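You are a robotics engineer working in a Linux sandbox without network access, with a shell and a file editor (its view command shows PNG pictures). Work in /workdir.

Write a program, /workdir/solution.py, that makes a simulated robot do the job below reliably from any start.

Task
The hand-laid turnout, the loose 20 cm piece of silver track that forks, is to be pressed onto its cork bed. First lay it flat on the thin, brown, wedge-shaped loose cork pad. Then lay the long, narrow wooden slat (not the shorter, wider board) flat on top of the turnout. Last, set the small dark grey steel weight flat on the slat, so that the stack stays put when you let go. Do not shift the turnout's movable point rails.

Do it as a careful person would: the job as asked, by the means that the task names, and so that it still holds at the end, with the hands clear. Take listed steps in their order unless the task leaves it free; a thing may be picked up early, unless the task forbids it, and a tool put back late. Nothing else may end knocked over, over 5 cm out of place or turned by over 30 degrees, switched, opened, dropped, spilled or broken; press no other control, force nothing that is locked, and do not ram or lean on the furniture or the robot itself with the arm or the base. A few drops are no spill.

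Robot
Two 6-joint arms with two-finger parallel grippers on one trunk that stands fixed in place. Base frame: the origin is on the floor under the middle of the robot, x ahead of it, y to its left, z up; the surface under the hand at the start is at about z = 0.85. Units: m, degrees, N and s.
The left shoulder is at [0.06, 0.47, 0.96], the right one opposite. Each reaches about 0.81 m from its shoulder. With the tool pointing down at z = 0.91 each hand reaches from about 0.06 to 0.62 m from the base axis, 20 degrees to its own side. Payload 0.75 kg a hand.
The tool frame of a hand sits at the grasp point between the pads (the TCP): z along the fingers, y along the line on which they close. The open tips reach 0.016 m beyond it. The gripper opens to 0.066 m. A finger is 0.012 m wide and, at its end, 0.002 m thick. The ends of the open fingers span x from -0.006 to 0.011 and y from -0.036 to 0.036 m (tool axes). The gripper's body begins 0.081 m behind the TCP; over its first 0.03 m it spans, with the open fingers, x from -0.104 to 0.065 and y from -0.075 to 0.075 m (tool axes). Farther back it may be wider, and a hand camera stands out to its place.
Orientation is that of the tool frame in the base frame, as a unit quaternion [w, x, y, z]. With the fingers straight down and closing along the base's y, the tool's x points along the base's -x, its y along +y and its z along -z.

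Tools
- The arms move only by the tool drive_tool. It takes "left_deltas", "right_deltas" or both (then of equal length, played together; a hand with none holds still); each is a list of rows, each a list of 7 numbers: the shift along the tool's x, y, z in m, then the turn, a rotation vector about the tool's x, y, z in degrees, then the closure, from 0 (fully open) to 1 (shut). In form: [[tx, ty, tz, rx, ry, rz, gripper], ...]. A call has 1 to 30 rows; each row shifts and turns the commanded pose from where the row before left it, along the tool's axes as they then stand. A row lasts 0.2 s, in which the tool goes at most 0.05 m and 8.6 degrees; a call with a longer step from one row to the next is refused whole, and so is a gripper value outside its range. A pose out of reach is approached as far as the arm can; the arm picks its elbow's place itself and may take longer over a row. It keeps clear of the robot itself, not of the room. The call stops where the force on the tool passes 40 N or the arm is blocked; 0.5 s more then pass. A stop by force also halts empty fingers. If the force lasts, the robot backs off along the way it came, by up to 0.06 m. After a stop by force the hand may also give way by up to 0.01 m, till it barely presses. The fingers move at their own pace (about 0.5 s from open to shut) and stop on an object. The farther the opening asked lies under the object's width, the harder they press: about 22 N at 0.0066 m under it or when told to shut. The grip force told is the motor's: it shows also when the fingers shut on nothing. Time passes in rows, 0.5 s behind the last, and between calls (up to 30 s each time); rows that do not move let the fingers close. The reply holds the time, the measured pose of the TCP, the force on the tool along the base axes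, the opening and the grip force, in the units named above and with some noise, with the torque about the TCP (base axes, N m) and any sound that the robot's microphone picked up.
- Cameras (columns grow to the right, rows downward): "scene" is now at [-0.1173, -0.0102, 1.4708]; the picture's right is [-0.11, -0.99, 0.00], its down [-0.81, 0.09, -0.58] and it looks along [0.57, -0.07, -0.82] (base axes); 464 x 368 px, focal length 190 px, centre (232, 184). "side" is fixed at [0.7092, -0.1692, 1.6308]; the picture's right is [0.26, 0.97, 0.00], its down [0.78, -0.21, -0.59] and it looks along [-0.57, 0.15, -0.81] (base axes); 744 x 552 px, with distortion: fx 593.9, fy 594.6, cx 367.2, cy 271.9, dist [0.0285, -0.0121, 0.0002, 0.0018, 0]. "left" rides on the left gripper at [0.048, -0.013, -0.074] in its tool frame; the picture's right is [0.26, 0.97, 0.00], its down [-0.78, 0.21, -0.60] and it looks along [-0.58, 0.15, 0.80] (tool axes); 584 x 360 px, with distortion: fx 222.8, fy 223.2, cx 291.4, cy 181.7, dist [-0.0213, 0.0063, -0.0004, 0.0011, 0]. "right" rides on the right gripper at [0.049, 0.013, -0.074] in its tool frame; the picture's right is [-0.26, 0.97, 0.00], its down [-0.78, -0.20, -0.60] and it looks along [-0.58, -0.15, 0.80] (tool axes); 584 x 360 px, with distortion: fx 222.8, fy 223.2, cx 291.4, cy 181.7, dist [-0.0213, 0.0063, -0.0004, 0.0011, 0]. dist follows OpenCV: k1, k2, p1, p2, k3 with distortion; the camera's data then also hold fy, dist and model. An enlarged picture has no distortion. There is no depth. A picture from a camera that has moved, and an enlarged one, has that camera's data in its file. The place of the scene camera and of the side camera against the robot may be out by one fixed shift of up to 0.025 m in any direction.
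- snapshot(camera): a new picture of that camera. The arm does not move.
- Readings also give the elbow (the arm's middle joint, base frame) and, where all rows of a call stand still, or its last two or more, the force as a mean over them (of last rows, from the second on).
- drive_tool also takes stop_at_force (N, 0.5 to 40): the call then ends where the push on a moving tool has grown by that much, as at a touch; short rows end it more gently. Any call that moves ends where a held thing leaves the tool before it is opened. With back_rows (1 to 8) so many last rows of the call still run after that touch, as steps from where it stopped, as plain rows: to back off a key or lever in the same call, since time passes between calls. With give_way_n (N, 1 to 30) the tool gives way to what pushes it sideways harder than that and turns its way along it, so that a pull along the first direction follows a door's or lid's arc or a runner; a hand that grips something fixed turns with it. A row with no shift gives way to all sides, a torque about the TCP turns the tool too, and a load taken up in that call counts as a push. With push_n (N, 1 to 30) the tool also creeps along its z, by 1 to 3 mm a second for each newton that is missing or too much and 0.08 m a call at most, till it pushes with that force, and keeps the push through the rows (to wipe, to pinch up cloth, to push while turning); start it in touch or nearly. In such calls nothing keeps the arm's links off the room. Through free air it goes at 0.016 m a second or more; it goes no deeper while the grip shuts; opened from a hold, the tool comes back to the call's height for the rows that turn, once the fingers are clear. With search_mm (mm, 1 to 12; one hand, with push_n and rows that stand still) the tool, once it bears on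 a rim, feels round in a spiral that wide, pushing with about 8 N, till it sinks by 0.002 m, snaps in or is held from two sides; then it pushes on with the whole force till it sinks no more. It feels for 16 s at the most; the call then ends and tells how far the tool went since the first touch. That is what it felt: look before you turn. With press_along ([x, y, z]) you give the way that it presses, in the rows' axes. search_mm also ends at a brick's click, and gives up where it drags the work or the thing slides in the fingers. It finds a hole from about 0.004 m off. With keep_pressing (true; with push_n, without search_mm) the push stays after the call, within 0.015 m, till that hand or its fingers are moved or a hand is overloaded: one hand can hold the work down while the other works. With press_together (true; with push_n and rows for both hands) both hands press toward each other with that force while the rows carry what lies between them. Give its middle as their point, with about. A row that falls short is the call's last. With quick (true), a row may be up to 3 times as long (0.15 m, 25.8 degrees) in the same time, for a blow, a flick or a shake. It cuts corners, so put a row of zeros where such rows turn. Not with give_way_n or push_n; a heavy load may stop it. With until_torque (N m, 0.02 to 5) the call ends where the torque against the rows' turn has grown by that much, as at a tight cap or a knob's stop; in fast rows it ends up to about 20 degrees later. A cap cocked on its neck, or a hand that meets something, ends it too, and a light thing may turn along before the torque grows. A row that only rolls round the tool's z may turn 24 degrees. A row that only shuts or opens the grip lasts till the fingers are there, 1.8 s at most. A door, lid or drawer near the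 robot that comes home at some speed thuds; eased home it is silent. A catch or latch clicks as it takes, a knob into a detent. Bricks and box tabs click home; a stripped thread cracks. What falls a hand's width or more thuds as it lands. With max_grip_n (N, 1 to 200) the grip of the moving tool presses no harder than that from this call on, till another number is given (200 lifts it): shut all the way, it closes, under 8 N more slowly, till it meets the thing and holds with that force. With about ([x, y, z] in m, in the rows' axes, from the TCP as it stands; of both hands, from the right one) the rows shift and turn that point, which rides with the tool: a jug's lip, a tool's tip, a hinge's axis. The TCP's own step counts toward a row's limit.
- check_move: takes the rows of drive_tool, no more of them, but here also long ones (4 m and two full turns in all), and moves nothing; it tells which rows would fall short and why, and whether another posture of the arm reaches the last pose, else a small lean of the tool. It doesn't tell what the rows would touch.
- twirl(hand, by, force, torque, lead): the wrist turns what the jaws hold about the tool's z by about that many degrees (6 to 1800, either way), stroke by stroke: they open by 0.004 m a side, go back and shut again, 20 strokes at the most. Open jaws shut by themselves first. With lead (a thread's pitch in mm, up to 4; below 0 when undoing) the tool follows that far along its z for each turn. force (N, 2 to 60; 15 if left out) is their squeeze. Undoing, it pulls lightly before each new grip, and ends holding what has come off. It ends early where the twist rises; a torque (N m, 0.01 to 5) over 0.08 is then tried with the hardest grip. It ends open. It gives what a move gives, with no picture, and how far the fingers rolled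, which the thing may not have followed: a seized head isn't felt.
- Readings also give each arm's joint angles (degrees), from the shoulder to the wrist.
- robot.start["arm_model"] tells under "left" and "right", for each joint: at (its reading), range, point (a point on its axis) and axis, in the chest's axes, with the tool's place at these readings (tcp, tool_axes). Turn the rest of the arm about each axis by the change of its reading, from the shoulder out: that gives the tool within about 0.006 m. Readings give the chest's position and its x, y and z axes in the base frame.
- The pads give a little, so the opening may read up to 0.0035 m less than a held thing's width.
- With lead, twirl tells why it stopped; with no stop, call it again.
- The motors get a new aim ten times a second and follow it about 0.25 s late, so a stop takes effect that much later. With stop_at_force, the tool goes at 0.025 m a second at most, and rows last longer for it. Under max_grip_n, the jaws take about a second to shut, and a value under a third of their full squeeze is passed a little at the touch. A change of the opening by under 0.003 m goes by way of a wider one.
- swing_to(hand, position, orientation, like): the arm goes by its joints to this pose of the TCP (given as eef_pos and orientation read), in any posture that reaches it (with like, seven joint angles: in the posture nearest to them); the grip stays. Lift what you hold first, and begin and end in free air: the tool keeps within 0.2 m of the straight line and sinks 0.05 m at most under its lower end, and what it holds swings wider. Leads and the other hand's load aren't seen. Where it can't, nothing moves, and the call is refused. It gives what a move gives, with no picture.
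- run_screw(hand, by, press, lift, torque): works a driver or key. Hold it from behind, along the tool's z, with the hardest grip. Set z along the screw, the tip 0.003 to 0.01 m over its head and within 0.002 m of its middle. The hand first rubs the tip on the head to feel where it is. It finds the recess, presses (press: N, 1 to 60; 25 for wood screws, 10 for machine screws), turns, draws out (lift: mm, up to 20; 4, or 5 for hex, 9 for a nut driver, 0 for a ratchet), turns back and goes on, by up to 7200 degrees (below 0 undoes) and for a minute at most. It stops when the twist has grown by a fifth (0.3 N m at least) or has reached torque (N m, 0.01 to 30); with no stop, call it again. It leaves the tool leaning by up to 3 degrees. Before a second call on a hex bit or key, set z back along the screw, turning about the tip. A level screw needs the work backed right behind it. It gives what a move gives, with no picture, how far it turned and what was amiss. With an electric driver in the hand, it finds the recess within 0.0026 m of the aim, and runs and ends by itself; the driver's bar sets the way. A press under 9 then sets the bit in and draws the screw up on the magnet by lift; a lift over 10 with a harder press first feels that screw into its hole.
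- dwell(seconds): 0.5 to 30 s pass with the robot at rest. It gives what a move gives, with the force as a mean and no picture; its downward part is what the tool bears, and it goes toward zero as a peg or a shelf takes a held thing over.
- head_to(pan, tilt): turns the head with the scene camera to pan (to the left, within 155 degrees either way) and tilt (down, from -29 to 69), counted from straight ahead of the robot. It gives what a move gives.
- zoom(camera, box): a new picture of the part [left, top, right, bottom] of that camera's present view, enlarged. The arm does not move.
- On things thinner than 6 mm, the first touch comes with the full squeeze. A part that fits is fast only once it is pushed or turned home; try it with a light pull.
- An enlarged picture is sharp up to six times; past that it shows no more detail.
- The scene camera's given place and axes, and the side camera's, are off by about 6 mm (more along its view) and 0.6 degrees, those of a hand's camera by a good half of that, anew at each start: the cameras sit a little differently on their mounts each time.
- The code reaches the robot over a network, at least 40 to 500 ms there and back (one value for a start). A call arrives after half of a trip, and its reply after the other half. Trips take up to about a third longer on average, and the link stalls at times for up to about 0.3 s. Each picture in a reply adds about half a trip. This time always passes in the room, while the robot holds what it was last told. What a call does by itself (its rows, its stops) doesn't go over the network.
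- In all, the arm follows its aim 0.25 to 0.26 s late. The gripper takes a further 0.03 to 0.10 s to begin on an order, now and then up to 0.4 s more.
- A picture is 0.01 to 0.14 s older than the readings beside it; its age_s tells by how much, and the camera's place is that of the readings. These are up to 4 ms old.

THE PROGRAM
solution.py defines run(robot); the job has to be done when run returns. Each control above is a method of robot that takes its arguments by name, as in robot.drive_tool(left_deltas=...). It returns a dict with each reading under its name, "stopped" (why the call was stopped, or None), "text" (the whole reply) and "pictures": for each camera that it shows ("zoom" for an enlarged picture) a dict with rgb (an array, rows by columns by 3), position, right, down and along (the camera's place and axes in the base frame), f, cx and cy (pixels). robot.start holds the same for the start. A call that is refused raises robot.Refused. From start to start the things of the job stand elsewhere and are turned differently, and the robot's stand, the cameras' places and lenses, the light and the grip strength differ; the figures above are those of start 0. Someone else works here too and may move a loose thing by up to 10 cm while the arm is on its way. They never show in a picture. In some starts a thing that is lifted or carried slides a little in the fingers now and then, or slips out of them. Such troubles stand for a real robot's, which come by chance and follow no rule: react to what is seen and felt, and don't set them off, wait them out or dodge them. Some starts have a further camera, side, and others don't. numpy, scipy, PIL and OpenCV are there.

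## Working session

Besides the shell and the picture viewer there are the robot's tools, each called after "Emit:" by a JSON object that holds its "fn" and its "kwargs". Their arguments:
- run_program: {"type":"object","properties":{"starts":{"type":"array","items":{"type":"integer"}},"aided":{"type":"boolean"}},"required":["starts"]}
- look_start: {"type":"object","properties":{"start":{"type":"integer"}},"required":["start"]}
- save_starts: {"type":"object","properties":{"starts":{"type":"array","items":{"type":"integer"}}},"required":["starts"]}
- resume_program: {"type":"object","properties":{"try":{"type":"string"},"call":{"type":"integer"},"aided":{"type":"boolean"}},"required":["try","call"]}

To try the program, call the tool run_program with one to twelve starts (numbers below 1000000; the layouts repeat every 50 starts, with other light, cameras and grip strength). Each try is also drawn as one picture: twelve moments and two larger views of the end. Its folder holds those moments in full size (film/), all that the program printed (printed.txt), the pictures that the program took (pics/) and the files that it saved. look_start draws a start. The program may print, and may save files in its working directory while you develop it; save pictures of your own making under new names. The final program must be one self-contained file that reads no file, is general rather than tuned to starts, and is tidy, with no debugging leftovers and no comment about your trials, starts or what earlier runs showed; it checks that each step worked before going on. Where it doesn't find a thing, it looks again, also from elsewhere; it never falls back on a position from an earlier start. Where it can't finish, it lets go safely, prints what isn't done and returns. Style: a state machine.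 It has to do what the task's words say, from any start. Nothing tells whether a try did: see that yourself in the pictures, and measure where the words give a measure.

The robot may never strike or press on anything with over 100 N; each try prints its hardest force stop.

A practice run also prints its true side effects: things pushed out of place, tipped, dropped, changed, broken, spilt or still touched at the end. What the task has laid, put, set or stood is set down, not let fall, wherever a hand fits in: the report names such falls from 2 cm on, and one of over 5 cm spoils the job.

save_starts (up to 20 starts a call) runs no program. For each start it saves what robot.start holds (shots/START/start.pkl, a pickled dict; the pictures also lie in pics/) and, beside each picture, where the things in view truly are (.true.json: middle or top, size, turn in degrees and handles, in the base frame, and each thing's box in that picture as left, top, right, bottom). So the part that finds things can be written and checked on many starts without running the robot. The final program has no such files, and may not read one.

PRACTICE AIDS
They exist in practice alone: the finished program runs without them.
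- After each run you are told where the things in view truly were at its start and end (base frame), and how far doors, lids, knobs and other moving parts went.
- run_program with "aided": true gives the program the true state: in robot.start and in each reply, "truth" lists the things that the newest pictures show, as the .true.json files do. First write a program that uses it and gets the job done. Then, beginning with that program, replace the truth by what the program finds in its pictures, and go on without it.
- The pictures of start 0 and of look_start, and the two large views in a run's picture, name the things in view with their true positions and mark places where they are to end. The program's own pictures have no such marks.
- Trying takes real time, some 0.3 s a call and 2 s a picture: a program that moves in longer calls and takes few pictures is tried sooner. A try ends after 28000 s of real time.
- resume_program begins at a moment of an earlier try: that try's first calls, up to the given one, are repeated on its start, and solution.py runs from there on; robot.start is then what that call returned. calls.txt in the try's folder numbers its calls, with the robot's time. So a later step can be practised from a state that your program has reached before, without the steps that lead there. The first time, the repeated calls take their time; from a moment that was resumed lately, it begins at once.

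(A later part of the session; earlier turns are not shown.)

Emit:
{"fn": "run_program", "kwargs": {"starts": [53,64,59,55,66,68,69,72,73,76,78,79], "aided": true}}

```text
start 53: the program ran to its end; ended at 233 s after 151 calls; force stops 0; side effects: none; picture: runs/023_start53/film.png
truly, at the start (base frame, m): hand-laid turnout middle [0.309, 0.04, 0.851], turned -90.0 degrees; cork turnout pad middle [0.302, -0.117, 0.851], turned 75.0 degrees; wooden slat middle [0.477, 0.077, 0.852], turned 104.0 degrees; steel gluing weight middle [0.215, 0.106, 0.86], turned 127.0 degrees; point blades middle [0.276, 0.048, 0.852], turned to 0.0 degrees (shut 0.0, open 1.0); basswood tie board middle [0.472, -0.28, 0.851], turned -90.0 degrees; throw bar middle [0.223, 0.052, 0.851], slid to 0.0 (shut 0.0, open 0.002); tie stub middle [0.535, 0.174, 0.851], turned -40.0 degrees; needle file middle [0.579, 0.012, 0.851], turned -55.0 degrees; art brush middle [0.34, -0.435, 0.855], turned -2.0 degrees; glue spreader middle [0.56, 0.18, 0.852], turned -90.0 degrees; sanding block middle [0.485, 0.375, 0.865], turned -86.0 degrees; scrap of sandpaper middle [0.57, 0.126, 0.852]; tie stain jar lid middle [0.34, -0.51, 0.895], turned -90.0 degrees; tie stain jar middle [0.34, -0.51, 0.874], turned -90.0 degrees; black plastic chip middle [0.677, 0.002, 0.851], turned -90.0 degrees
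truly, at the end (base frame, m): hand-laid turnout middle [0.311, -0.12, 0.854], turned -9.0 degrees; cork turnout pad middle [0.302, -0.116, 0.851], turned 75.0 degrees; wooden slat middle [0.304, -0.121, 0.858], turned 78.0 degrees; steel gluing weight middle [0.304, -0.12, 0.87], turned 78.0 degrees; tie stain jar lid middle [0.34, -0.51, 0.895], turned -90.0 degrees; art brush middle [0.34, -0.435, 0.855], turned -2.0 degrees; tie stain jar middle [0.34, -0.51, 0.874], turned -90.0 degrees; throw bar middle [0.287, -0.203, 0.854], slid to 0.0 (shut 0.0, open 0.002); teaspoon middle [0.24, -0.55, 0.857], turned -85.0 degrees; sanding block middle [0.485, 0.375, 0.865], turned -86.0 degrees; point blades middle [0.298, -0.152, 0.855], turned to 0.0 degrees (shut 0.0, open 1.0); tumbler middle [0.44, -0.55, 0.896], turned -90.0 degrees; basswood tie board middle [0.472, -0.28, 0.851], turned -90.0 degrees; paper cup middle [0.34, -0.64, 0.906], turned -90.0 degrees; sponge middle [0.54, -0.48, 0.866]; track cleaning block middle [0.565, 0.38, 0.859], turned -82.0 degrees
truly, parts that move: point blades turns from 0 (shut) to 1 (open) degrees: 0 at the start, 0 to 0 on the way, 0 at the end; throw bar slides from 0 (shut) to 2 (open) mm: 0 at the start, 0 to 0 on the way, 0 at the end; nippers handle turns from 0 (shut) to 56 (open) degrees: -0 at the start, -0 to -0 on the way, -0 at the end
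Done: turnout on the cork pad, slat on the turnout, weight on the slat.

start 64: the program ran to its end; ended at 251 s after 168 calls; force stops 0; side effects: none; picture: runs/023_start64/film.png
truly, at the start (base frame, m): hand-laid turnout middle [0.309, -0.01, 0.851], turned -90.0 degrees; cork turnout pad middle [0.346, -0.197, 0.851], turned 81.0 degrees; wooden slat middle [0.399, 0.184, 0.852], turned 26.0 degrees; steel gluing weight middle [0.24, 0.153, 0.86], turned 171.0 degrees; point blades middle [0.276, -0.002, 0.852], turned to 0.0 degrees (shut 0.0, open 1.0); throw bar middle [0.223, 0.001, 0.851], slid to 0.0 (shut 0.0, open 0.002); tie stub middle [0.535, 0.124, 0.851], turned -40.0 degrees; sanding block middle [0.485, 0.325, 0.865], turned -86.0 degrees; glue spreader middle [0.56, 0.13, 0.852], turned -90.0 degrees; scrap of sandpaper middle [0.57, 0.076, 0.852]; track cleaning block middle [0.565, 0.33, 0.859], turned -82.0 degrees; needle file middle [0.579, -0.039, 0.851], turned -55.0 degrees; basswood tie board middle [0.472, -0.33, 0.851], turned -90.0 degrees; nippers handle middle [0.674, 0.17, 0.857], turned to -0.0 degrees (shut 0.0, open 56.0); spool of solder middle [0.548, 0.43, 0.866], turned -90.0 degrees; yellow foam shim middle [0.671, 0.009, 0.851], turned -90.0 degrees
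truly, at the end (base frame, m): hand-laid turnout middle [0.359, -0.196, 0.854], turned -5.0 degrees; cork turnout pad middle [0.346, -0.197, 0.851], turned 81.0 degrees; wooden slat middle [0.353, -0.199, 0.858], turned -98.0 degrees; steel gluing weight middle [0.353, -0.197, 0.87], turned 84.0 degrees; throw bar middle [0.341, -0.281, 0.854], slid to 0.0001 (shut 0.0, open 0.002); tie stain jar lid middle [0.34, -0.56, 0.895], turned -90.0 degrees; art brush middle [0.34, -0.485, 0.855], turned -2.0 degrees; point blades middle [0.349, -0.229, 0.855], turned to 0.1 degrees (shut 0.0, open 1.0); tie stain jar middle [0.34, -0.56, 0.874], turned -90.0 degrees; basswood tie board middle [0.472, -0.33, 0.851], turned -90.0 degrees; sanding block middle [0.485, 0.325, 0.865], turned -86.0 degrees; teaspoon middle [0.24, -0.6, 0.857], turned -85.0 degrees; tumbler middle [0.44, -0.6, 0.896], turned -90.0 degrees; pencil middle [0.465, 0.55, 0.854], turned -87.0 degrees; spool of solder middle [0.548, 0.43, 0.866], turned -90.0 degrees; paper cup middle [0.34, -0.69, 0.906], turned -90.0 degrees
truly, parts that move: point blades turns from 0 (shut) to 1 (open) degrees: 0 at the start, 0 to 0.1 on the way, 0.1 at the end; throw bar slides from 0 (shut) to 2 (open) mm: 0 at the start, 0 to 0.1 on the way, 0.1 at the end; nippers handle turns from 0 (shut) to 56 (open) degrees: -0 at the start, -0 to -0 on the way, -0 at the end
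Done: turnout on the cork pad, slat on the turnout, weight on the slat.

start 59: the program ran to its end; ended at 288 s after 179 calls; force stops 0; side effects: none; picture: runs/023_start59/film.png
truly, at the start (base frame, m): hand-laid turnout middle [0.359, -0.06, 0.851], turned -90.0 degrees; cork turnout pad middle [0.437, -0.16, 0.851], turned 76.0 degrees; wooden slat middle [0.427, 0.237, 0.852], turned -102.0 degrees; steel gluing weight middle [0.3, 0.151, 0.86], turned 91.0 degrees; point blades middle [0.326, -0.052, 0.852], turned to 0.0 degrees (shut 0.0, open 1.0); sanding block middle [0.535, 0.275, 0.865], turned -86.0 degrees; needle file middle [0.629, -0.089, 0.851], turned -55.0 degrees; dried glue flake middle [0.626, -0.116, 0.85], turned -90.0 degrees; tie stub middle [0.585, 0.074, 0.851], turned -40.0 degrees; scrap of sandpaper middle [0.62, 0.026, 0.852]; glue spreader middle [0.61, 0.08, 0.852], turned -90.0 degrees; basswood tie board middle [0.522, -0.38, 0.851], turned -90.0 degrees; track cleaning block middle [0.615, 0.28, 0.859], turned -82.0 degrees; white styrene chip middle [0.712, -0.053, 0.851], turned -90.0 degrees; black plastic chip middle [0.727, -0.098, 0.851], turned -90.0 degrees; spool of solder middle [0.598, 0.38, 0.866], turned -90.0 degrees
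truly, at the end (base frame, m): hand-laid turnout middle [0.447, -0.161, 0.854], turned -7.0 degrees; cork turnout pad middle [0.437, -0.16, 0.851], turned 76.0 degrees; wooden slat middle [0.44, -0.16, 0.858], turned -100.0 degrees; steel gluing weight middle [0.44, -0.16, 0.87], turned 80.0 degrees; art brush middle [0.39, -0.535, 0.855], turned -2.0 degrees; tie stain jar lid middle [0.39, -0.61, 0.895], turned -90.0 degrees; point blades middle [0.435, -0.193, 0.855], turned to 0.0 degrees (shut 0.0, open 1.0); tie stain jar middle [0.39, -0.61, 0.874], turned -90.0 degrees; basswood tie board middle [0.522, -0.38, 0.851], turned -90.0 degrees; sanding block middle [0.535, 0.275, 0.865], turned -86.0 degrees; pencil middle [0.515, 0.5, 0.854], turned -87.0 degrees; teaspoon middle [0.29, -0.65, 0.857], turned -85.0 degrees; spool of solder middle [0.598, 0.38, 0.866], turned -90.0 degrees; tumbler middle [0.49, -0.65, 0.896], turned -90.0 degrees; paper cup middle [0.39, -0.74, 0.906], turned -90.0 degrees; track cleaning block middle [0.615, 0.28, 0.859], turned -82.0 degrees
truly, parts that move: point blades turns from 0 (shut) to 1 (open) degrees: 0 at the start, 0 to 0 on the way, 0 at the end; throw bar slides from 0 (shut) to 2 (open) mm: 0 at the start, 0 to 0 on the way, 0 at the end; nippers handle turns from 0 (shut) to 56 (open) degrees: -0 at the start, -0 to -0 on the way, -0 at the end
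Done: turnout on the cork pad, slat on the turnout, weight on the slat.

start 55: the program ran to its end; ended at 366 s after 217 calls; force stops 0; side effects: none; picture: runs/023_start55/film.png
truly, at the start (base frame, m): hand-laid turnout middle [0.359, -0.06, 0.851], turned -90.0 degrees; cork turnout pad middle [0.366, -0.191, 0.851], turned -11.0 degrees; wooden slat middle [0.395, 0.201, 0.852], turned 123.0 degrees; steel gluing weight middle [0.288, 0.06, 0.86], turned 4.0 degrees; point blades middle [0.326, -0.052, 0.852], turned to 0.0 degrees (shut 0.0, open 1.0); throw bar middle [0.273, -0.048, 0.851], slid to 0.0 (shut 0.0, open 0.002); sanding block middle [0.535, 0.275, 0.865], turned -86.0 degrees; tie stub middle [0.585, 0.074, 0.851], turned -40.0 degrees; glue spreader middle [0.61, 0.08, 0.852], turned -90.0 degrees; needle file middle [0.629, -0.088, 0.851], turned -55.0 degrees; basswood tie board middle [0.522, -0.38, 0.851], turned -90.0 degrees; track cleaning block middle [0.615, 0.28, 0.859], turned -82.0 degrees; scrap of sandpaper middle [0.62, 0.026, 0.852]; spool of solder middle [0.598, 0.38, 0.866], turned -90.0 degrees; offcut of ties middle [0.565, 0.46, 0.851], turned -75.0 degrees; pencil middle [0.515, 0.5, 0.854], turned -87.0 degrees
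truly, at the end (base frame, m): hand-laid turnout middle [0.369, -0.201, 0.854], turned -94.0 degrees; cork turnout pad middle [0.365, -0.191, 0.851], turned -11.0 degrees; wooden slat middle [0.364, -0.195, 0.858], turned -7.0 degrees; steel gluing weight middle [0.364, -0.195, 0.87], turned -7.0 degrees; throw bar middle [0.284, -0.185, 0.854], slid to 0.0 (shut 0.0, open 0.002); point blades middle [0.336, -0.191, 0.855], turned to 0.0 degrees (shut 0.0, open 1.0); art brush middle [0.39, -0.535, 0.855], turned -2.0 degrees; tie stain jar lid middle [0.39, -0.61, 0.895], turned -90.0 degrees; tie stain jar middle [0.39, -0.61, 0.874], turned -90.0 degrees; basswood tie board middle [0.522, -0.38, 0.851], turned -90.0 degrees; sanding block middle [0.535, 0.275, 0.865], turned -86.0 degrees; pencil middle [0.515, 0.5, 0.854], turned -87.0 degrees; teaspoon middle [0.29, -0.65, 0.857], turned -85.0 degrees; offcut of ties middle [0.565, 0.46, 0.851], turned -75.0 degrees; spool of solder middle [0.598, 0.38, 0.866], turned -90.0 degrees; tumbler middle [0.49, -0.65, 0.896], turned -90.0 degrees
truly, parts that move: point blades turns from 0 (shut) to 1 (open) degrees: 0 at the start, 0 to 0 on the way, 0 at the end; throw bar slides from 0 (shut) to 2 (open) mm: 0 at the start, 0 to 0 on the way, 0 at the end; nippers handle turns from 0 (shut) to 56 (open) degrees: -0 at the start, -0 to -0 on the way, -0 at the end
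approach: the weight is not where it was
transport: right arm: stopped in row 11 (right hand): the held thing left the tool; the commanded pose is now the measured one
grasp: the weight has slipped out
transport: the weight has slipped out
Done: turnout on the cork pad, slat on the turnout, weight on the slat.

start 66: the program ran to its end; ended at 350 s after 196 calls; force stops 0; side effects: none; picture: runs/023_start66/film.png
truly, at the start (base frame, m): hand-laid turnout middle [0.409, 0.04, 0.851], turned -90.0 degrees; cork turnout pad middle [0.366, -0.172, 0.851], turned 40.0 degrees; wooden slat middle [0.462, 0.261, 0.852], turned -163.0 degrees; steel gluing weight middle [0.486, 0.162, 0.86], turned -79.0 degrees; point blades middle [0.376, 0.048, 0.852], turned to 0.0 degrees (shut 0.0, open 1.0); throw bar middle [0.323, 0.051, 0.851], slid to 0.0 (shut 0.0, open 0.002); tie stub middle [0.635, 0.174, 0.851], turned -40.0 degrees; sanding block middle [0.585, 0.375, 0.865], turned -86.0 degrees; glue spreader middle [0.66, 0.18, 0.852], turned -90.0 degrees; scrap of sandpaper middle [0.67, 0.126, 0.852]; track cleaning block middle [0.665, 0.38, 0.859], turned -82.0 degrees; needle file middle [0.679, 0.011, 0.851], turned -55.0 degrees; basswood tie board middle [0.572, -0.28, 0.851], turned -90.0 degrees; nippers handle middle [0.774, 0.22, 0.857], turned to -0.0 degrees (shut 0.0, open 56.0); spool of solder middle [0.648, 0.48, 0.866], turned -90.0 degrees; art brush middle [0.44, -0.435, 0.855], turned -2.0 degrees
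truly, at the end (base frame, m): hand-laid turnout middle [0.375, -0.18, 0.854], turned -43.0 degrees; cork turnout pad middle [0.366, -0.172, 0.851], turned 40.0 degrees; wooden slat middle [0.369, -0.176, 0.858], turned 44.0 degrees; steel gluing weight middle [0.37, -0.176, 0.87], turned -136.0 degrees; throw bar middle [0.309, -0.235, 0.854], slid to 0.0 (shut 0.0, open 0.002); tie stain jar lid middle [0.44, -0.51, 0.895], turned -90.0 degrees; point blades middle [0.347, -0.199, 0.855], turned to 0.0 degrees (shut 0.0, open 1.0); art brush middle [0.44, -0.435, 0.855], turned -2.0 degrees; tie stain jar middle [0.44, -0.51, 0.874], turned -90.0 degrees; teaspoon middle [0.34, -0.55, 0.857], turned -85.0 degrees; paper cup middle [0.44, -0.64, 0.906], turned -90.0 degrees; tumbler middle [0.54, -0.55, 0.896], turned -90.0 degrees; basswood tie board middle [0.572, -0.28, 0.851], turned -90.0 degrees; sanding block middle [0.585, 0.375, 0.865], turned -86.0 degrees
truly, parts that move: point blades turns from 0 (shut) to 1 (open) degrees: 0 at the start, 0 to 0 on the way, 0 at the end; throw bar slides from 0 (shut) to 2 (open) mm: 0 at the start, 0 to 0 on the way, 0 at the end; nippers handle turns from 0 (shut) to 56 (open) degrees: -0 at the start, -0 to -0 on the way, -0 at the end
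Done: turnout on the cork pad, slat on the turnout, weight on the slat.

start 68: the program ran to its end; ended at 260 s after 166 calls; force stops 0; side effects: none; picture: runs/023_start68/film.png
truly, at the start (base frame, m): hand-laid turnout middle [0.359, -0.06, 0.851], turned -90.0 degrees; cork turnout pad middle [0.433, -0.215, 0.851], turned 35.0 degrees; wooden slat middle [0.445, 0.177, 0.852], turned 91.0 degrees; steel gluing weight middle [0.343, 0.097, 0.86], turned 141.0 degrees; point blades middle [0.326, -0.052, 0.852], turned to 0.0 degrees (shut 0.0, open 1.0); throw bar middle [0.273, -0.049, 0.851], slid to 0.0 (shut 0.0, open 0.002); basswood tie board middle [0.522, -0.38, 0.851], turned -90.0 degrees; needle file middle [0.629, -0.089, 0.851], turned -55.0 degrees; sanding block middle [0.535, 0.275, 0.865], turned -86.0 degrees; scrap of sandpaper middle [0.62, 0.026, 0.852]; glue spreader middle [0.61, 0.08, 0.852], turned -90.0 degrees; art brush middle [0.39, -0.535, 0.855], turned -2.0 degrees; track cleaning block middle [0.615, 0.28, 0.859], turned -82.0 degrees; white styrene chip middle [0.712, -0.053, 0.851], turned -90.0 degrees
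truly, at the end (base frame, m): hand-laid turnout middle [0.44, -0.221, 0.854], turned -48.0 degrees; cork turnout pad middle [0.433, -0.215, 0.851], turned 35.0 degrees; wooden slat middle [0.433, -0.215, 0.858], turned 39.0 degrees; steel gluing weight middle [0.434, -0.216, 0.87], turned 39.0 degrees; point blades middle [0.409, -0.237, 0.855], turned to 0.0 degrees (shut 0.0, open 1.0); art brush middle [0.39, -0.535, 0.855], turned -2.0 degrees; tie stain jar lid middle [0.39, -0.61, 0.895], turned -90.0 degrees; basswood tie board middle [0.522, -0.38, 0.851], turned -90.0 degrees; tie stain jar middle [0.39, -0.61, 0.874], turned -90.0 degrees; sanding block middle [0.535, 0.275, 0.865], turned -86.0 degrees; pencil middle [0.515, 0.5, 0.854], turned -87.0 degrees; teaspoon middle [0.29, -0.65, 0.857], turned -85.0 degrees; spool of solder middle [0.598, 0.38, 0.866], turned -90.0 degrees; tumbler middle [0.49, -0.65, 0.896], turned -90.0 degrees; track cleaning block middle [0.615, 0.28, 0.859], turned -82.0 degrees
truly, parts that move: point blades turns from 0 (shut) to 1 (open) degrees: 0 at the start, 0 to 0 on the way, 0 at the end; throw bar slides from 0 (shut) to 2 (open) mm: 0 at the start, 0 to 0 on the way, 0 at the end; nippers handle turns from 0 (shut) to 56 (open) degrees: -0 at the start, -0 to -0 on the way, -0 at the end
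approach: the slat is not where it was
Done: turnout on the cork pad, slat on the turnout, weight on the slat.

start 69: the program ran to its end; ended at 348 s after 198 calls; force stops 0; side effects: none; picture: runs/023_start69/film.png
truly, at the start (base frame, m): hand-laid turnout middle [0.309, -0.06, 0.851], turned -90.0 degrees; cork turnout pad middle [0.404, -0.184, 0.851], turned -81.0 degrees; wooden slat middle [0.411, 0.137, 0.852], turned 180.0 degrees; steel gluing weight middle [0.419, 0.041, 0.86], turned 174.0 degrees; point blades middle [0.276, -0.052, 0.852], turned to 0.0 degrees (shut 0.0, open 1.0); throw bar middle [0.223, -0.048, 0.851], slid to 0.0 (shut 0.0, open 0.002); sanding block middle [0.485, 0.275, 0.865], turned -86.0 degrees; tie stub middle [0.535, 0.074, 0.851], turned -40.0 degrees; glue spreader middle [0.56, 0.08, 0.852], turned -90.0 degrees; scrap of sandpaper middle [0.57, 0.026, 0.852]; track cleaning block middle [0.565, 0.28, 0.859], turned -82.0 degrees; needle file middle [0.579, -0.088, 0.851], turned -55.0 degrees; basswood tie board middle [0.472, -0.38, 0.851], turned -90.0 degrees; spool of solder middle [0.548, 0.38, 0.866], turned -90.0 degrees; nippers handle middle [0.674, 0.12, 0.857], turned to -0.0 degrees (shut 0.0, open 56.0); pencil middle [0.465, 0.5, 0.854], turned -87.0 degrees
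truly, at the end (base frame, m): hand-laid turnout middle [0.396, -0.191, 0.854], turned -164.0 degrees; cork turnout pad middle [0.404, -0.184, 0.851], turned -81.0 degrees; wooden slat middle [0.402, -0.183, 0.858], turned 104.0 degrees; steel gluing weight middle [0.402, -0.183, 0.87], turned 104.0 degrees; art brush middle [0.34, -0.535, 0.855], turned -2.0 degrees; tie stain jar lid middle [0.34, -0.61, 0.895], turned -90.0 degrees; basswood tie board middle [0.472, -0.38, 0.851], turned -90.0 degrees; sanding block middle [0.485, 0.275, 0.865], turned -86.0 degrees; tie stain jar middle [0.34, -0.61, 0.874], turned -90.0 degrees; pencil middle [0.465, 0.5, 0.854], turned -87.0 degrees; point blades middle [0.394, -0.157, 0.855], turned to 0.0 degrees (shut 0.0, open 1.0); spool of solder middle [0.548, 0.38, 0.866], turned -90.0 degrees; throw bar middle [0.382, -0.106, 0.854], slid to 0.0 (shut 0.0, open 0.002); teaspoon middle [0.24, -0.65, 0.857], turned -85.0 degrees; track cleaning block middle [0.565, 0.28, 0.859], turned -82.0 degrees; tumbler middle [0.44, -0.65, 0.896], turned -90.0 degrees
truly, parts that move: point blades turns from 0 (shut) to 1 (open) degrees: 0 at the start, 0 to 0 on the way, 0 at the end; throw bar slides from 0 (shut) to 2 (open) mm: 0 at the start, 0 to 0 on the way, 0 at the end; nippers handle turns from 0 (shut) to 56 (open) degrees: -0 at the start, -0 to -0 on the way, -0 at the end
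transport: left arm: stopped in row 5 (left hand): the held thing left the tool; the commanded pose is now the measured one
Done: turnout on the cork pad, slat on the turnout, weight on the slat.

start 72: the program ran to its end; ended at 167 s after 108 calls; force stops 0; side effects: none; picture: runs/023_start72/film.png
truly, at the start (base frame, m): hand-laid turnout middle [0.309, 0.04, 0.851], turned -90.0 degrees; cork turnout pad middle [0.27, -0.063, 0.851], turned -134.0 degrees; wooden slat middle [0.352, 0.28, 0.852], turned 81.0 degrees; steel gluing weight middle [0.386, 0.107, 0.86], turned -16.0 degrees; point blades middle [0.276, 0.048, 0.852], turned to 0.0 degrees (shut 0.0, open 1.0); sanding block middle [0.485, 0.375, 0.865], turned -86.0 degrees; throw bar middle [0.223, 0.052, 0.851], slid to 0.0 (shut 0.0, open 0.002); track cleaning block middle [0.565, 0.38, 0.859], turned -82.0 degrees; spool of solder middle [0.548, 0.48, 0.866], turned -90.0 degrees; glue spreader middle [0.56, 0.18, 0.852], turned -90.0 degrees; pencil middle [0.465, 0.6, 0.854], turned -87.0 degrees; needle file middle [0.579, 0.012, 0.851], turned -55.0 degrees; basswood tie board middle [0.472, -0.28, 0.851], turned -90.0 degrees; scrap of sandpaper middle [0.57, 0.126, 0.852]; nippers handle middle [0.674, 0.22, 0.857], turned to -0.0 degrees (shut 0.0, open 56.0); strip of plastic ties middle [0.733, 0.205, 0.851], turned -87.0 degrees
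truly, at the end (base frame, m): hand-laid turnout middle [0.258, -0.062, 0.854], turned 144.0 degrees; cork turnout pad middle [0.27, -0.063, 0.851], turned -134.0 degrees; wooden slat middle [0.263, -0.064, 0.858], turned 50.0 degrees; steel gluing weight middle [0.262, -0.065, 0.87], turned -130.0 degrees; tie stain jar lid middle [0.34, -0.51, 0.895], turned -90.0 degrees; art brush middle [0.34, -0.435, 0.855], turned -2.0 degrees; tie stain jar middle [0.34, -0.51, 0.874], turned -90.0 degrees; teaspoon middle [0.24, -0.55, 0.857], turned -85.0 degrees; sanding block middle [0.485, 0.375, 0.865], turned -86.0 degrees; tumbler middle [0.44, -0.55, 0.896], turned -90.0 degrees; basswood tie board middle [0.472, -0.28, 0.851], turned -90.0 degrees; paper cup middle [0.34, -0.64, 0.906], turned -90.0 degrees; sponge middle [0.54, -0.48, 0.866]; track cleaning block middle [0.565, 0.38, 0.859], turned -82.0 degrees; spool of solder middle [0.548, 0.48, 0.866], turned -90.0 degrees; pencil middle [0.465, 0.6, 0.854], turned -87.0 degrees
truly, parts that move: point blades turns from 0 (shut) to 1 (open) degrees: 0 at the start, 0 to 0 on the way, 0 at the end; throw bar slides from 0 (shut) to 2 (open) mm: 0 at the start, 0 to 0 on the way, 0 at the end; nippers handle turns from 0 (shut) to 56 (open) degrees: -0 at the start, -0 to -0 on the way, -0 at the end
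Done: turnout on the cork pad, slat on the turnout, weight on the slat.

start 73: the program ran to its end; ended at 373 s after 212 calls; force stops 0; side effects: none; picture: runs/023_start73/film.png
truly, at the start (base frame, m): hand-laid turnout middle [0.359, -0.01, 0.851], turned -90.0 degrees; cork turnout pad middle [0.429, -0.158, 0.851], turned -157.0 degrees; wooden slat middle [0.519, 0.098, 0.852], turned -98.0 degrees; steel gluing weight middle [0.37, 0.111, 0.86], turned 91.0 degrees; point blades middle [0.326, -0.002, 0.852], turned to 0.0 degrees (shut 0.0, open 1.0); throw bar middle [0.273, 0.002, 0.851], slid to 0.0 (shut 0.0, open 0.002); sanding block middle [0.535, 0.325, 0.865], turned -86.0 degrees; basswood tie board middle [0.522, -0.33, 0.851], turned -90.0 degrees; tie stub middle [0.585, 0.124, 0.851], turned -40.0 degrees; dried glue flake middle [0.626, -0.066, 0.85], turned -90.0 degrees; needle file middle [0.629, -0.038, 0.851], turned -55.0 degrees; glue spreader middle [0.61, 0.13, 0.852], turned -90.0 degrees; scrap of sandpaper middle [0.62, 0.076, 0.852]; track cleaning block middle [0.615, 0.33, 0.859], turned -82.0 degrees; art brush middle [0.39, -0.485, 0.855], turned -2.0 degrees; white styrene chip middle [0.712, -0.003, 0.851], turned -90.0 degrees
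truly, at the end (base frame, m): hand-laid turnout middle [0.425, -0.15, 0.854], turned 120.0 degrees; cork turnout pad middle [0.43, -0.159, 0.851], turned -156.0 degrees; wooden slat middle [0.427, -0.155, 0.858], turned -154.0 degrees; steel gluing weight middle [0.428, -0.154, 0.87], turned 26.0 degrees; tie stain jar lid middle [0.39, -0.56, 0.895], turned -90.0 degrees; art brush middle [0.39, -0.485, 0.855], turned -2.0 degrees; tie stain jar middle [0.39, -0.56, 0.874], turned -90.0 degrees; teaspoon middle [0.29, -0.6, 0.857], turned -85.0 degrees; basswood tie board middle [0.522, -0.33, 0.851], turned -90.0 degrees; sanding block middle [0.535, 0.325, 0.865], turned -86.0 degrees; point blades middle [0.458, -0.141, 0.855], turned to 0.0 degrees (shut 0.0, open 1.0); tumbler middle [0.49, -0.6, 0.896], turned -90.0 degrees; paper cup middle [0.39, -0.69, 0.906], turned -90.0 degrees; pencil middle [0.515, 0.55, 0.854], turned -87.0 degrees; spool of solder middle [0.598, 0.43, 0.866], turned -90.0 degrees; throw bar middle [0.505, -0.118, 0.854], slid to 0.0 (shut 0.0, open 0.002)
truly, parts that move: point blades turns from 0 (shut) to 1 (open) degrees: 0 at the start, 0 to 0 on the way, 0 at the end; throw bar slides from 0 (shut) to 2 (open) mm: 0 at the start, 0 to 0 on the way, 0 at the end; nippers handle turns from 0 (shut) to 56 (open) degrees: -0 at the start, -0 to -0 on the way, -0 at the end
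approach: the turnout is not where it was
Done: turnout on the cork pad, slat on the turnout, weight on the slat.

start 76: the program ran to its end; ended at 377 s after 227 calls; force stops 0; side effects: none; picture: runs/023_start76/film.png
truly, at the start (base frame, m): hand-laid turnout middle [0.409, -0.06, 0.851], turned -90.0 degrees; cork turnout pad middle [0.414, -0.167, 0.851], turned -21.0 degrees; wooden slat middle [0.497, 0.058, 0.852], turned -71.0 degrees; steel gluing weight middle [0.362, 0.106, 0.86], turned 58.0 degrees; point blades middle [0.376, -0.052, 0.852], turned to 0.0 degrees (shut 0.0, open 1.0); throw bar middle [0.323, -0.049, 0.851], slid to 0.0 (shut 0.0, open 0.002); basswood tie board middle [0.572, -0.38, 0.851], turned -90.0 degrees; sanding block middle [0.585, 0.275, 0.865], turned -86.0 degrees; needle file middle [0.679, -0.089, 0.851], turned -55.0 degrees; glue spreader middle [0.66, 0.08, 0.852], turned -90.0 degrees; scrap of sandpaper middle [0.67, 0.026, 0.852]; art brush middle [0.44, -0.535, 0.855], turned -2.0 degrees; track cleaning block middle [0.665, 0.28, 0.859], turned -82.0 degrees; spool of solder middle [0.648, 0.38, 0.866], turned -90.0 degrees; tie stain jar lid middle [0.44, -0.61, 0.895], turned -90.0 degrees; black plastic chip middle [0.777, -0.098, 0.851], turned -90.0 degrees
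truly, at the end (base frame, m): hand-laid turnout middle [0.405, -0.184, 0.854], turned -112.0 degrees; cork turnout pad middle [0.41, -0.174, 0.851], turned -29.0 degrees; wooden slat middle [0.408, -0.178, 0.858], turned 155.0 degrees; steel gluing weight middle [0.407, -0.176, 0.87], turned -25.0 degrees; point blades middle [0.378, -0.164, 0.855], turned to 0.0 degrees (shut 0.0, open 1.0); throw bar middle [0.331, -0.141, 0.854], slid to 0.0 (shut 0.0, open 0.002); art brush middle [0.44, -0.535, 0.855], turned -2.0 degrees; tie stain jar lid middle [0.44, -0.61, 0.895], turned -90.0 degrees; tie stain jar middle [0.44, -0.61, 0.874], turned -90.0 degrees; basswood tie board middle [0.572, -0.38, 0.851], turned -90.0 degrees; teaspoon middle [0.34, -0.65, 0.857], turned -85.0 degrees; sanding block middle [0.585, 0.275, 0.865], turned -86.0 degrees; pencil middle [0.565, 0.5, 0.854], turned -87.0 degrees
truly, parts that move: point blades turns from 0 (shut) to 1 (open) degrees: 0 at the start, 0 to 0 on the way, 0 at the end; throw bar slides from 0 (shut) to 2 (open) mm: 0 at the start, 0 to 0 on the way, 0 at the end; nippers handle turns from 0 (shut) to 56 (open) degrees: -0 at the start, -0 to -0 on the way, -0 at the end
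approach: the turnout is not where it was
transport: right arm: stopped in row 6 (right hand): the held thing left the tool; the commanded pose is now the measured one
transport: left arm: stopped in row 9 (left hand): the held thing left the tool; the commanded pose is now the measured one
Done: turnout on the cork pad, slat on the turnout, weight on the slat.

start 78: the program ran to its end; ended at 342 s after 228 calls; force stops 0; side effects: none; picture: runs/023_start78/film.png
truly, at the start (base frame, m): hand-laid turnout middle [0.359, -0.01, 0.851], turned -90.0 degrees; cork turnout pad middle [0.413, -0.151, 0.851], turned 157.0 degrees; wooden slat middle [0.51, 0.086, 0.852], turned -81.0 degrees; steel gluing weight middle [0.294, 0.045, 0.86], turned 25.0 degrees; point blades middle [0.326, -0.002, 0.852], turned to 0.0 degrees (shut 0.0, open 1.0); throw bar middle [0.273, 0.001, 0.851], slid to 0.0 (shut 0.0, open 0.002); basswood tie board middle [0.522, -0.33, 0.851], turned -90.0 degrees; tie stub middle [0.585, 0.124, 0.851], turned -40.0 degrees; sanding block middle [0.535, 0.325, 0.865], turned -86.0 degrees; glue spreader middle [0.61, 0.13, 0.852], turned -90.0 degrees; scrap of sandpaper middle [0.62, 0.076, 0.852]; art brush middle [0.39, -0.485, 0.855], turned -2.0 degrees; needle file middle [0.629, -0.039, 0.851], turned -55.0 degrees; track cleaning block middle [0.615, 0.33, 0.859], turned -82.0 degrees; tie stain jar lid middle [0.39, -0.56, 0.895], turned -90.0 degrees; tie stain jar middle [0.39, -0.56, 0.874], turned -90.0 degrees
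truly, at the end (base frame, m): hand-laid turnout middle [0.405, -0.149, 0.854], turned 95.0 degrees; cork turnout pad middle [0.413, -0.152, 0.851], turned 157.0 degrees; wooden slat middle [0.407, -0.147, 0.858], turned -18.0 degrees; steel gluing weight middle [0.408, -0.145, 0.87], turned -18.0 degrees; tie stain jar lid middle [0.39, -0.56, 0.895], turned -90.0 degrees; art brush middle [0.39, -0.485, 0.855], turned -2.0 degrees; tie stain jar middle [0.39, -0.56, 0.874], turned -90.0 degrees; teaspoon middle [0.29, -0.6, 0.857], turned -85.0 degrees; sanding block middle [0.535, 0.325, 0.865], turned -86.0 degrees; basswood tie board middle [0.522, -0.33, 0.851], turned -90.0 degrees; point blades middle [0.439, -0.155, 0.855], turned to 0.0 degrees (shut 0.0, open 1.0); tumbler middle [0.49, -0.6, 0.896], turned -90.0 degrees; pencil middle [0.515, 0.55, 0.854], turned -87.0 degrees; throw bar middle [0.491, -0.154, 0.854], slid to 0.0 (shut 0.0, open 0.002); paper cup middle [0.39, -0.69, 0.906], turned -90.0 degrees; spool of solder middle [0.598, 0.43, 0.866], turned -90.0 degrees
truly, parts that move: point blades turns from 0 (shut) to 1 (open) degrees: 0 at the start, 0 to 0 on the way, 0 at the end; throw bar slides from 0 (shut) to 2 (open) mm: 0 at the start, 0 to 0 on the way, 0 at the end; nippers handle turns from 0 (shut) to 56 (open) degrees: -0 at the start, -0 to -0 on the way, -0 at the end
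transport: right arm: stopped in row 8 (right hand): the held thing left the tool; the commanded pose is now the measured one
transport: right arm: stopped in row 15 (right hand): the held thing left the tool; the commanded pose is now the measured one
transport: right arm: stopped in row 6 (right hand): the held thing left the tool; the commanded pose is now the measured one
grasp: right arm: stopped in row 6 (right hand): the held thing left the tool; the commanded pose is now the measured one
Done: turnout on the cork pad, slat on the turnout, weight on the slat.

start 79: the program ran to its end; ended at 226 s after 147 calls; force stops 0; side effects: none; picture: runs/023_start79/film.png
truly, at the start (base frame, m): hand-laid turnout middle [0.309, -0.06, 0.851], turned -90.0 degrees; cork turnout pad middle [0.241, -0.129, 0.851], turned -14.0 degrees; wooden slat middle [0.442, 0.059, 0.852], turned 57.0 degrees; steel gluing weight middle [0.333, 0.057, 0.86], turned -40.0 degrees; point blades middle [0.276, -0.052, 0.852], turned to 0.0 degrees (shut 0.0, open 1.0); throw bar middle [0.223, -0.049, 0.851], slid to 0.0 (shut 0.0, open 0.002); basswood tie board middle [0.472, -0.38, 0.851], turned -90.0 degrees; needle file middle [0.579, -0.089, 0.851], turned -55.0 degrees; sanding block middle [0.485, 0.275, 0.865], turned -86.0 degrees; glue spreader middle [0.56, 0.08, 0.852], turned -90.0 degrees; scrap of sandpaper middle [0.57, 0.026, 0.852]; black plastic chip middle [0.677, -0.098, 0.851], turned -90.0 degrees; art brush middle [0.34, -0.535, 0.855], turned -2.0 degrees; yellow foam shim middle [0.671, -0.041, 0.851], turned -90.0 degrees; track cleaning block middle [0.565, 0.28, 0.859], turned -82.0 degrees; tie stain jar lid middle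 [0.34, -0.61, 0.895], turned -90.0 degrees
truly, at the end (base frame, m): hand-laid turnout middle [0.239, -0.14, 0.854], turned -97.0 degrees; cork turnout pad middle [0.241, -0.129, 0.851], turned -14.0 degrees; wooden slat middle [0.239, -0.132, 0.858], turned -9.0 degrees; steel gluing weight middle [0.24, -0.132, 0.87], turned -10.0 degrees; art brush middle [0.34, -0.535, 0.855], turned -2.0 degrees; tie stain jar lid middle [0.34, -0.61, 0.895], turned -90.0 degrees; basswood tie board middle [0.472, -0.38, 0.851], turned -90.0 degrees; sanding block middle [0.485, 0.275, 0.865], turned -86.0 degrees; tie stain jar middle [0.34, -0.61, 0.874], turned -90.0 degrees; point blades middle [0.207, -0.128, 0.855], turned to 0.0 degrees (shut 0.0, open 1.0); pencil middle [0.465, 0.5, 0.854], turned -87.0 degrees; throw bar middle [0.156, -0.118, 0.854], slid to 0.0 (shut 0.0, open 0.002); offcut of ties middle [0.515, 0.46, 0.851], turned -75.0 degrees; spool of solder middle [0.548, 0.38, 0.866], turned -90.0 degrees; offcut of ties middle [0.53, 0.495, 0.851], turned -35.0 degrees; teaspoon middle [0.24, -0.65, 0.857], turned -85.0 degrees
truly, parts that move: point blades turns from 0 (shut) to 1 (open) degrees: 0 at the start, 0 to 0 on the way, 0 at the end; throw bar slides from 0 (shut) to 2 (open) mm: 0 at the start, 0 to 0 on the way, 0 at the end; nippers handle turns from 0 (shut) to 56 (open) degrees: -0 at the start, -0 to -0 on the way, -0 at the end
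approach: the turnout is not where it was
Done: turnout on the cork pad, slat on the turnout, weight on the slat.
```

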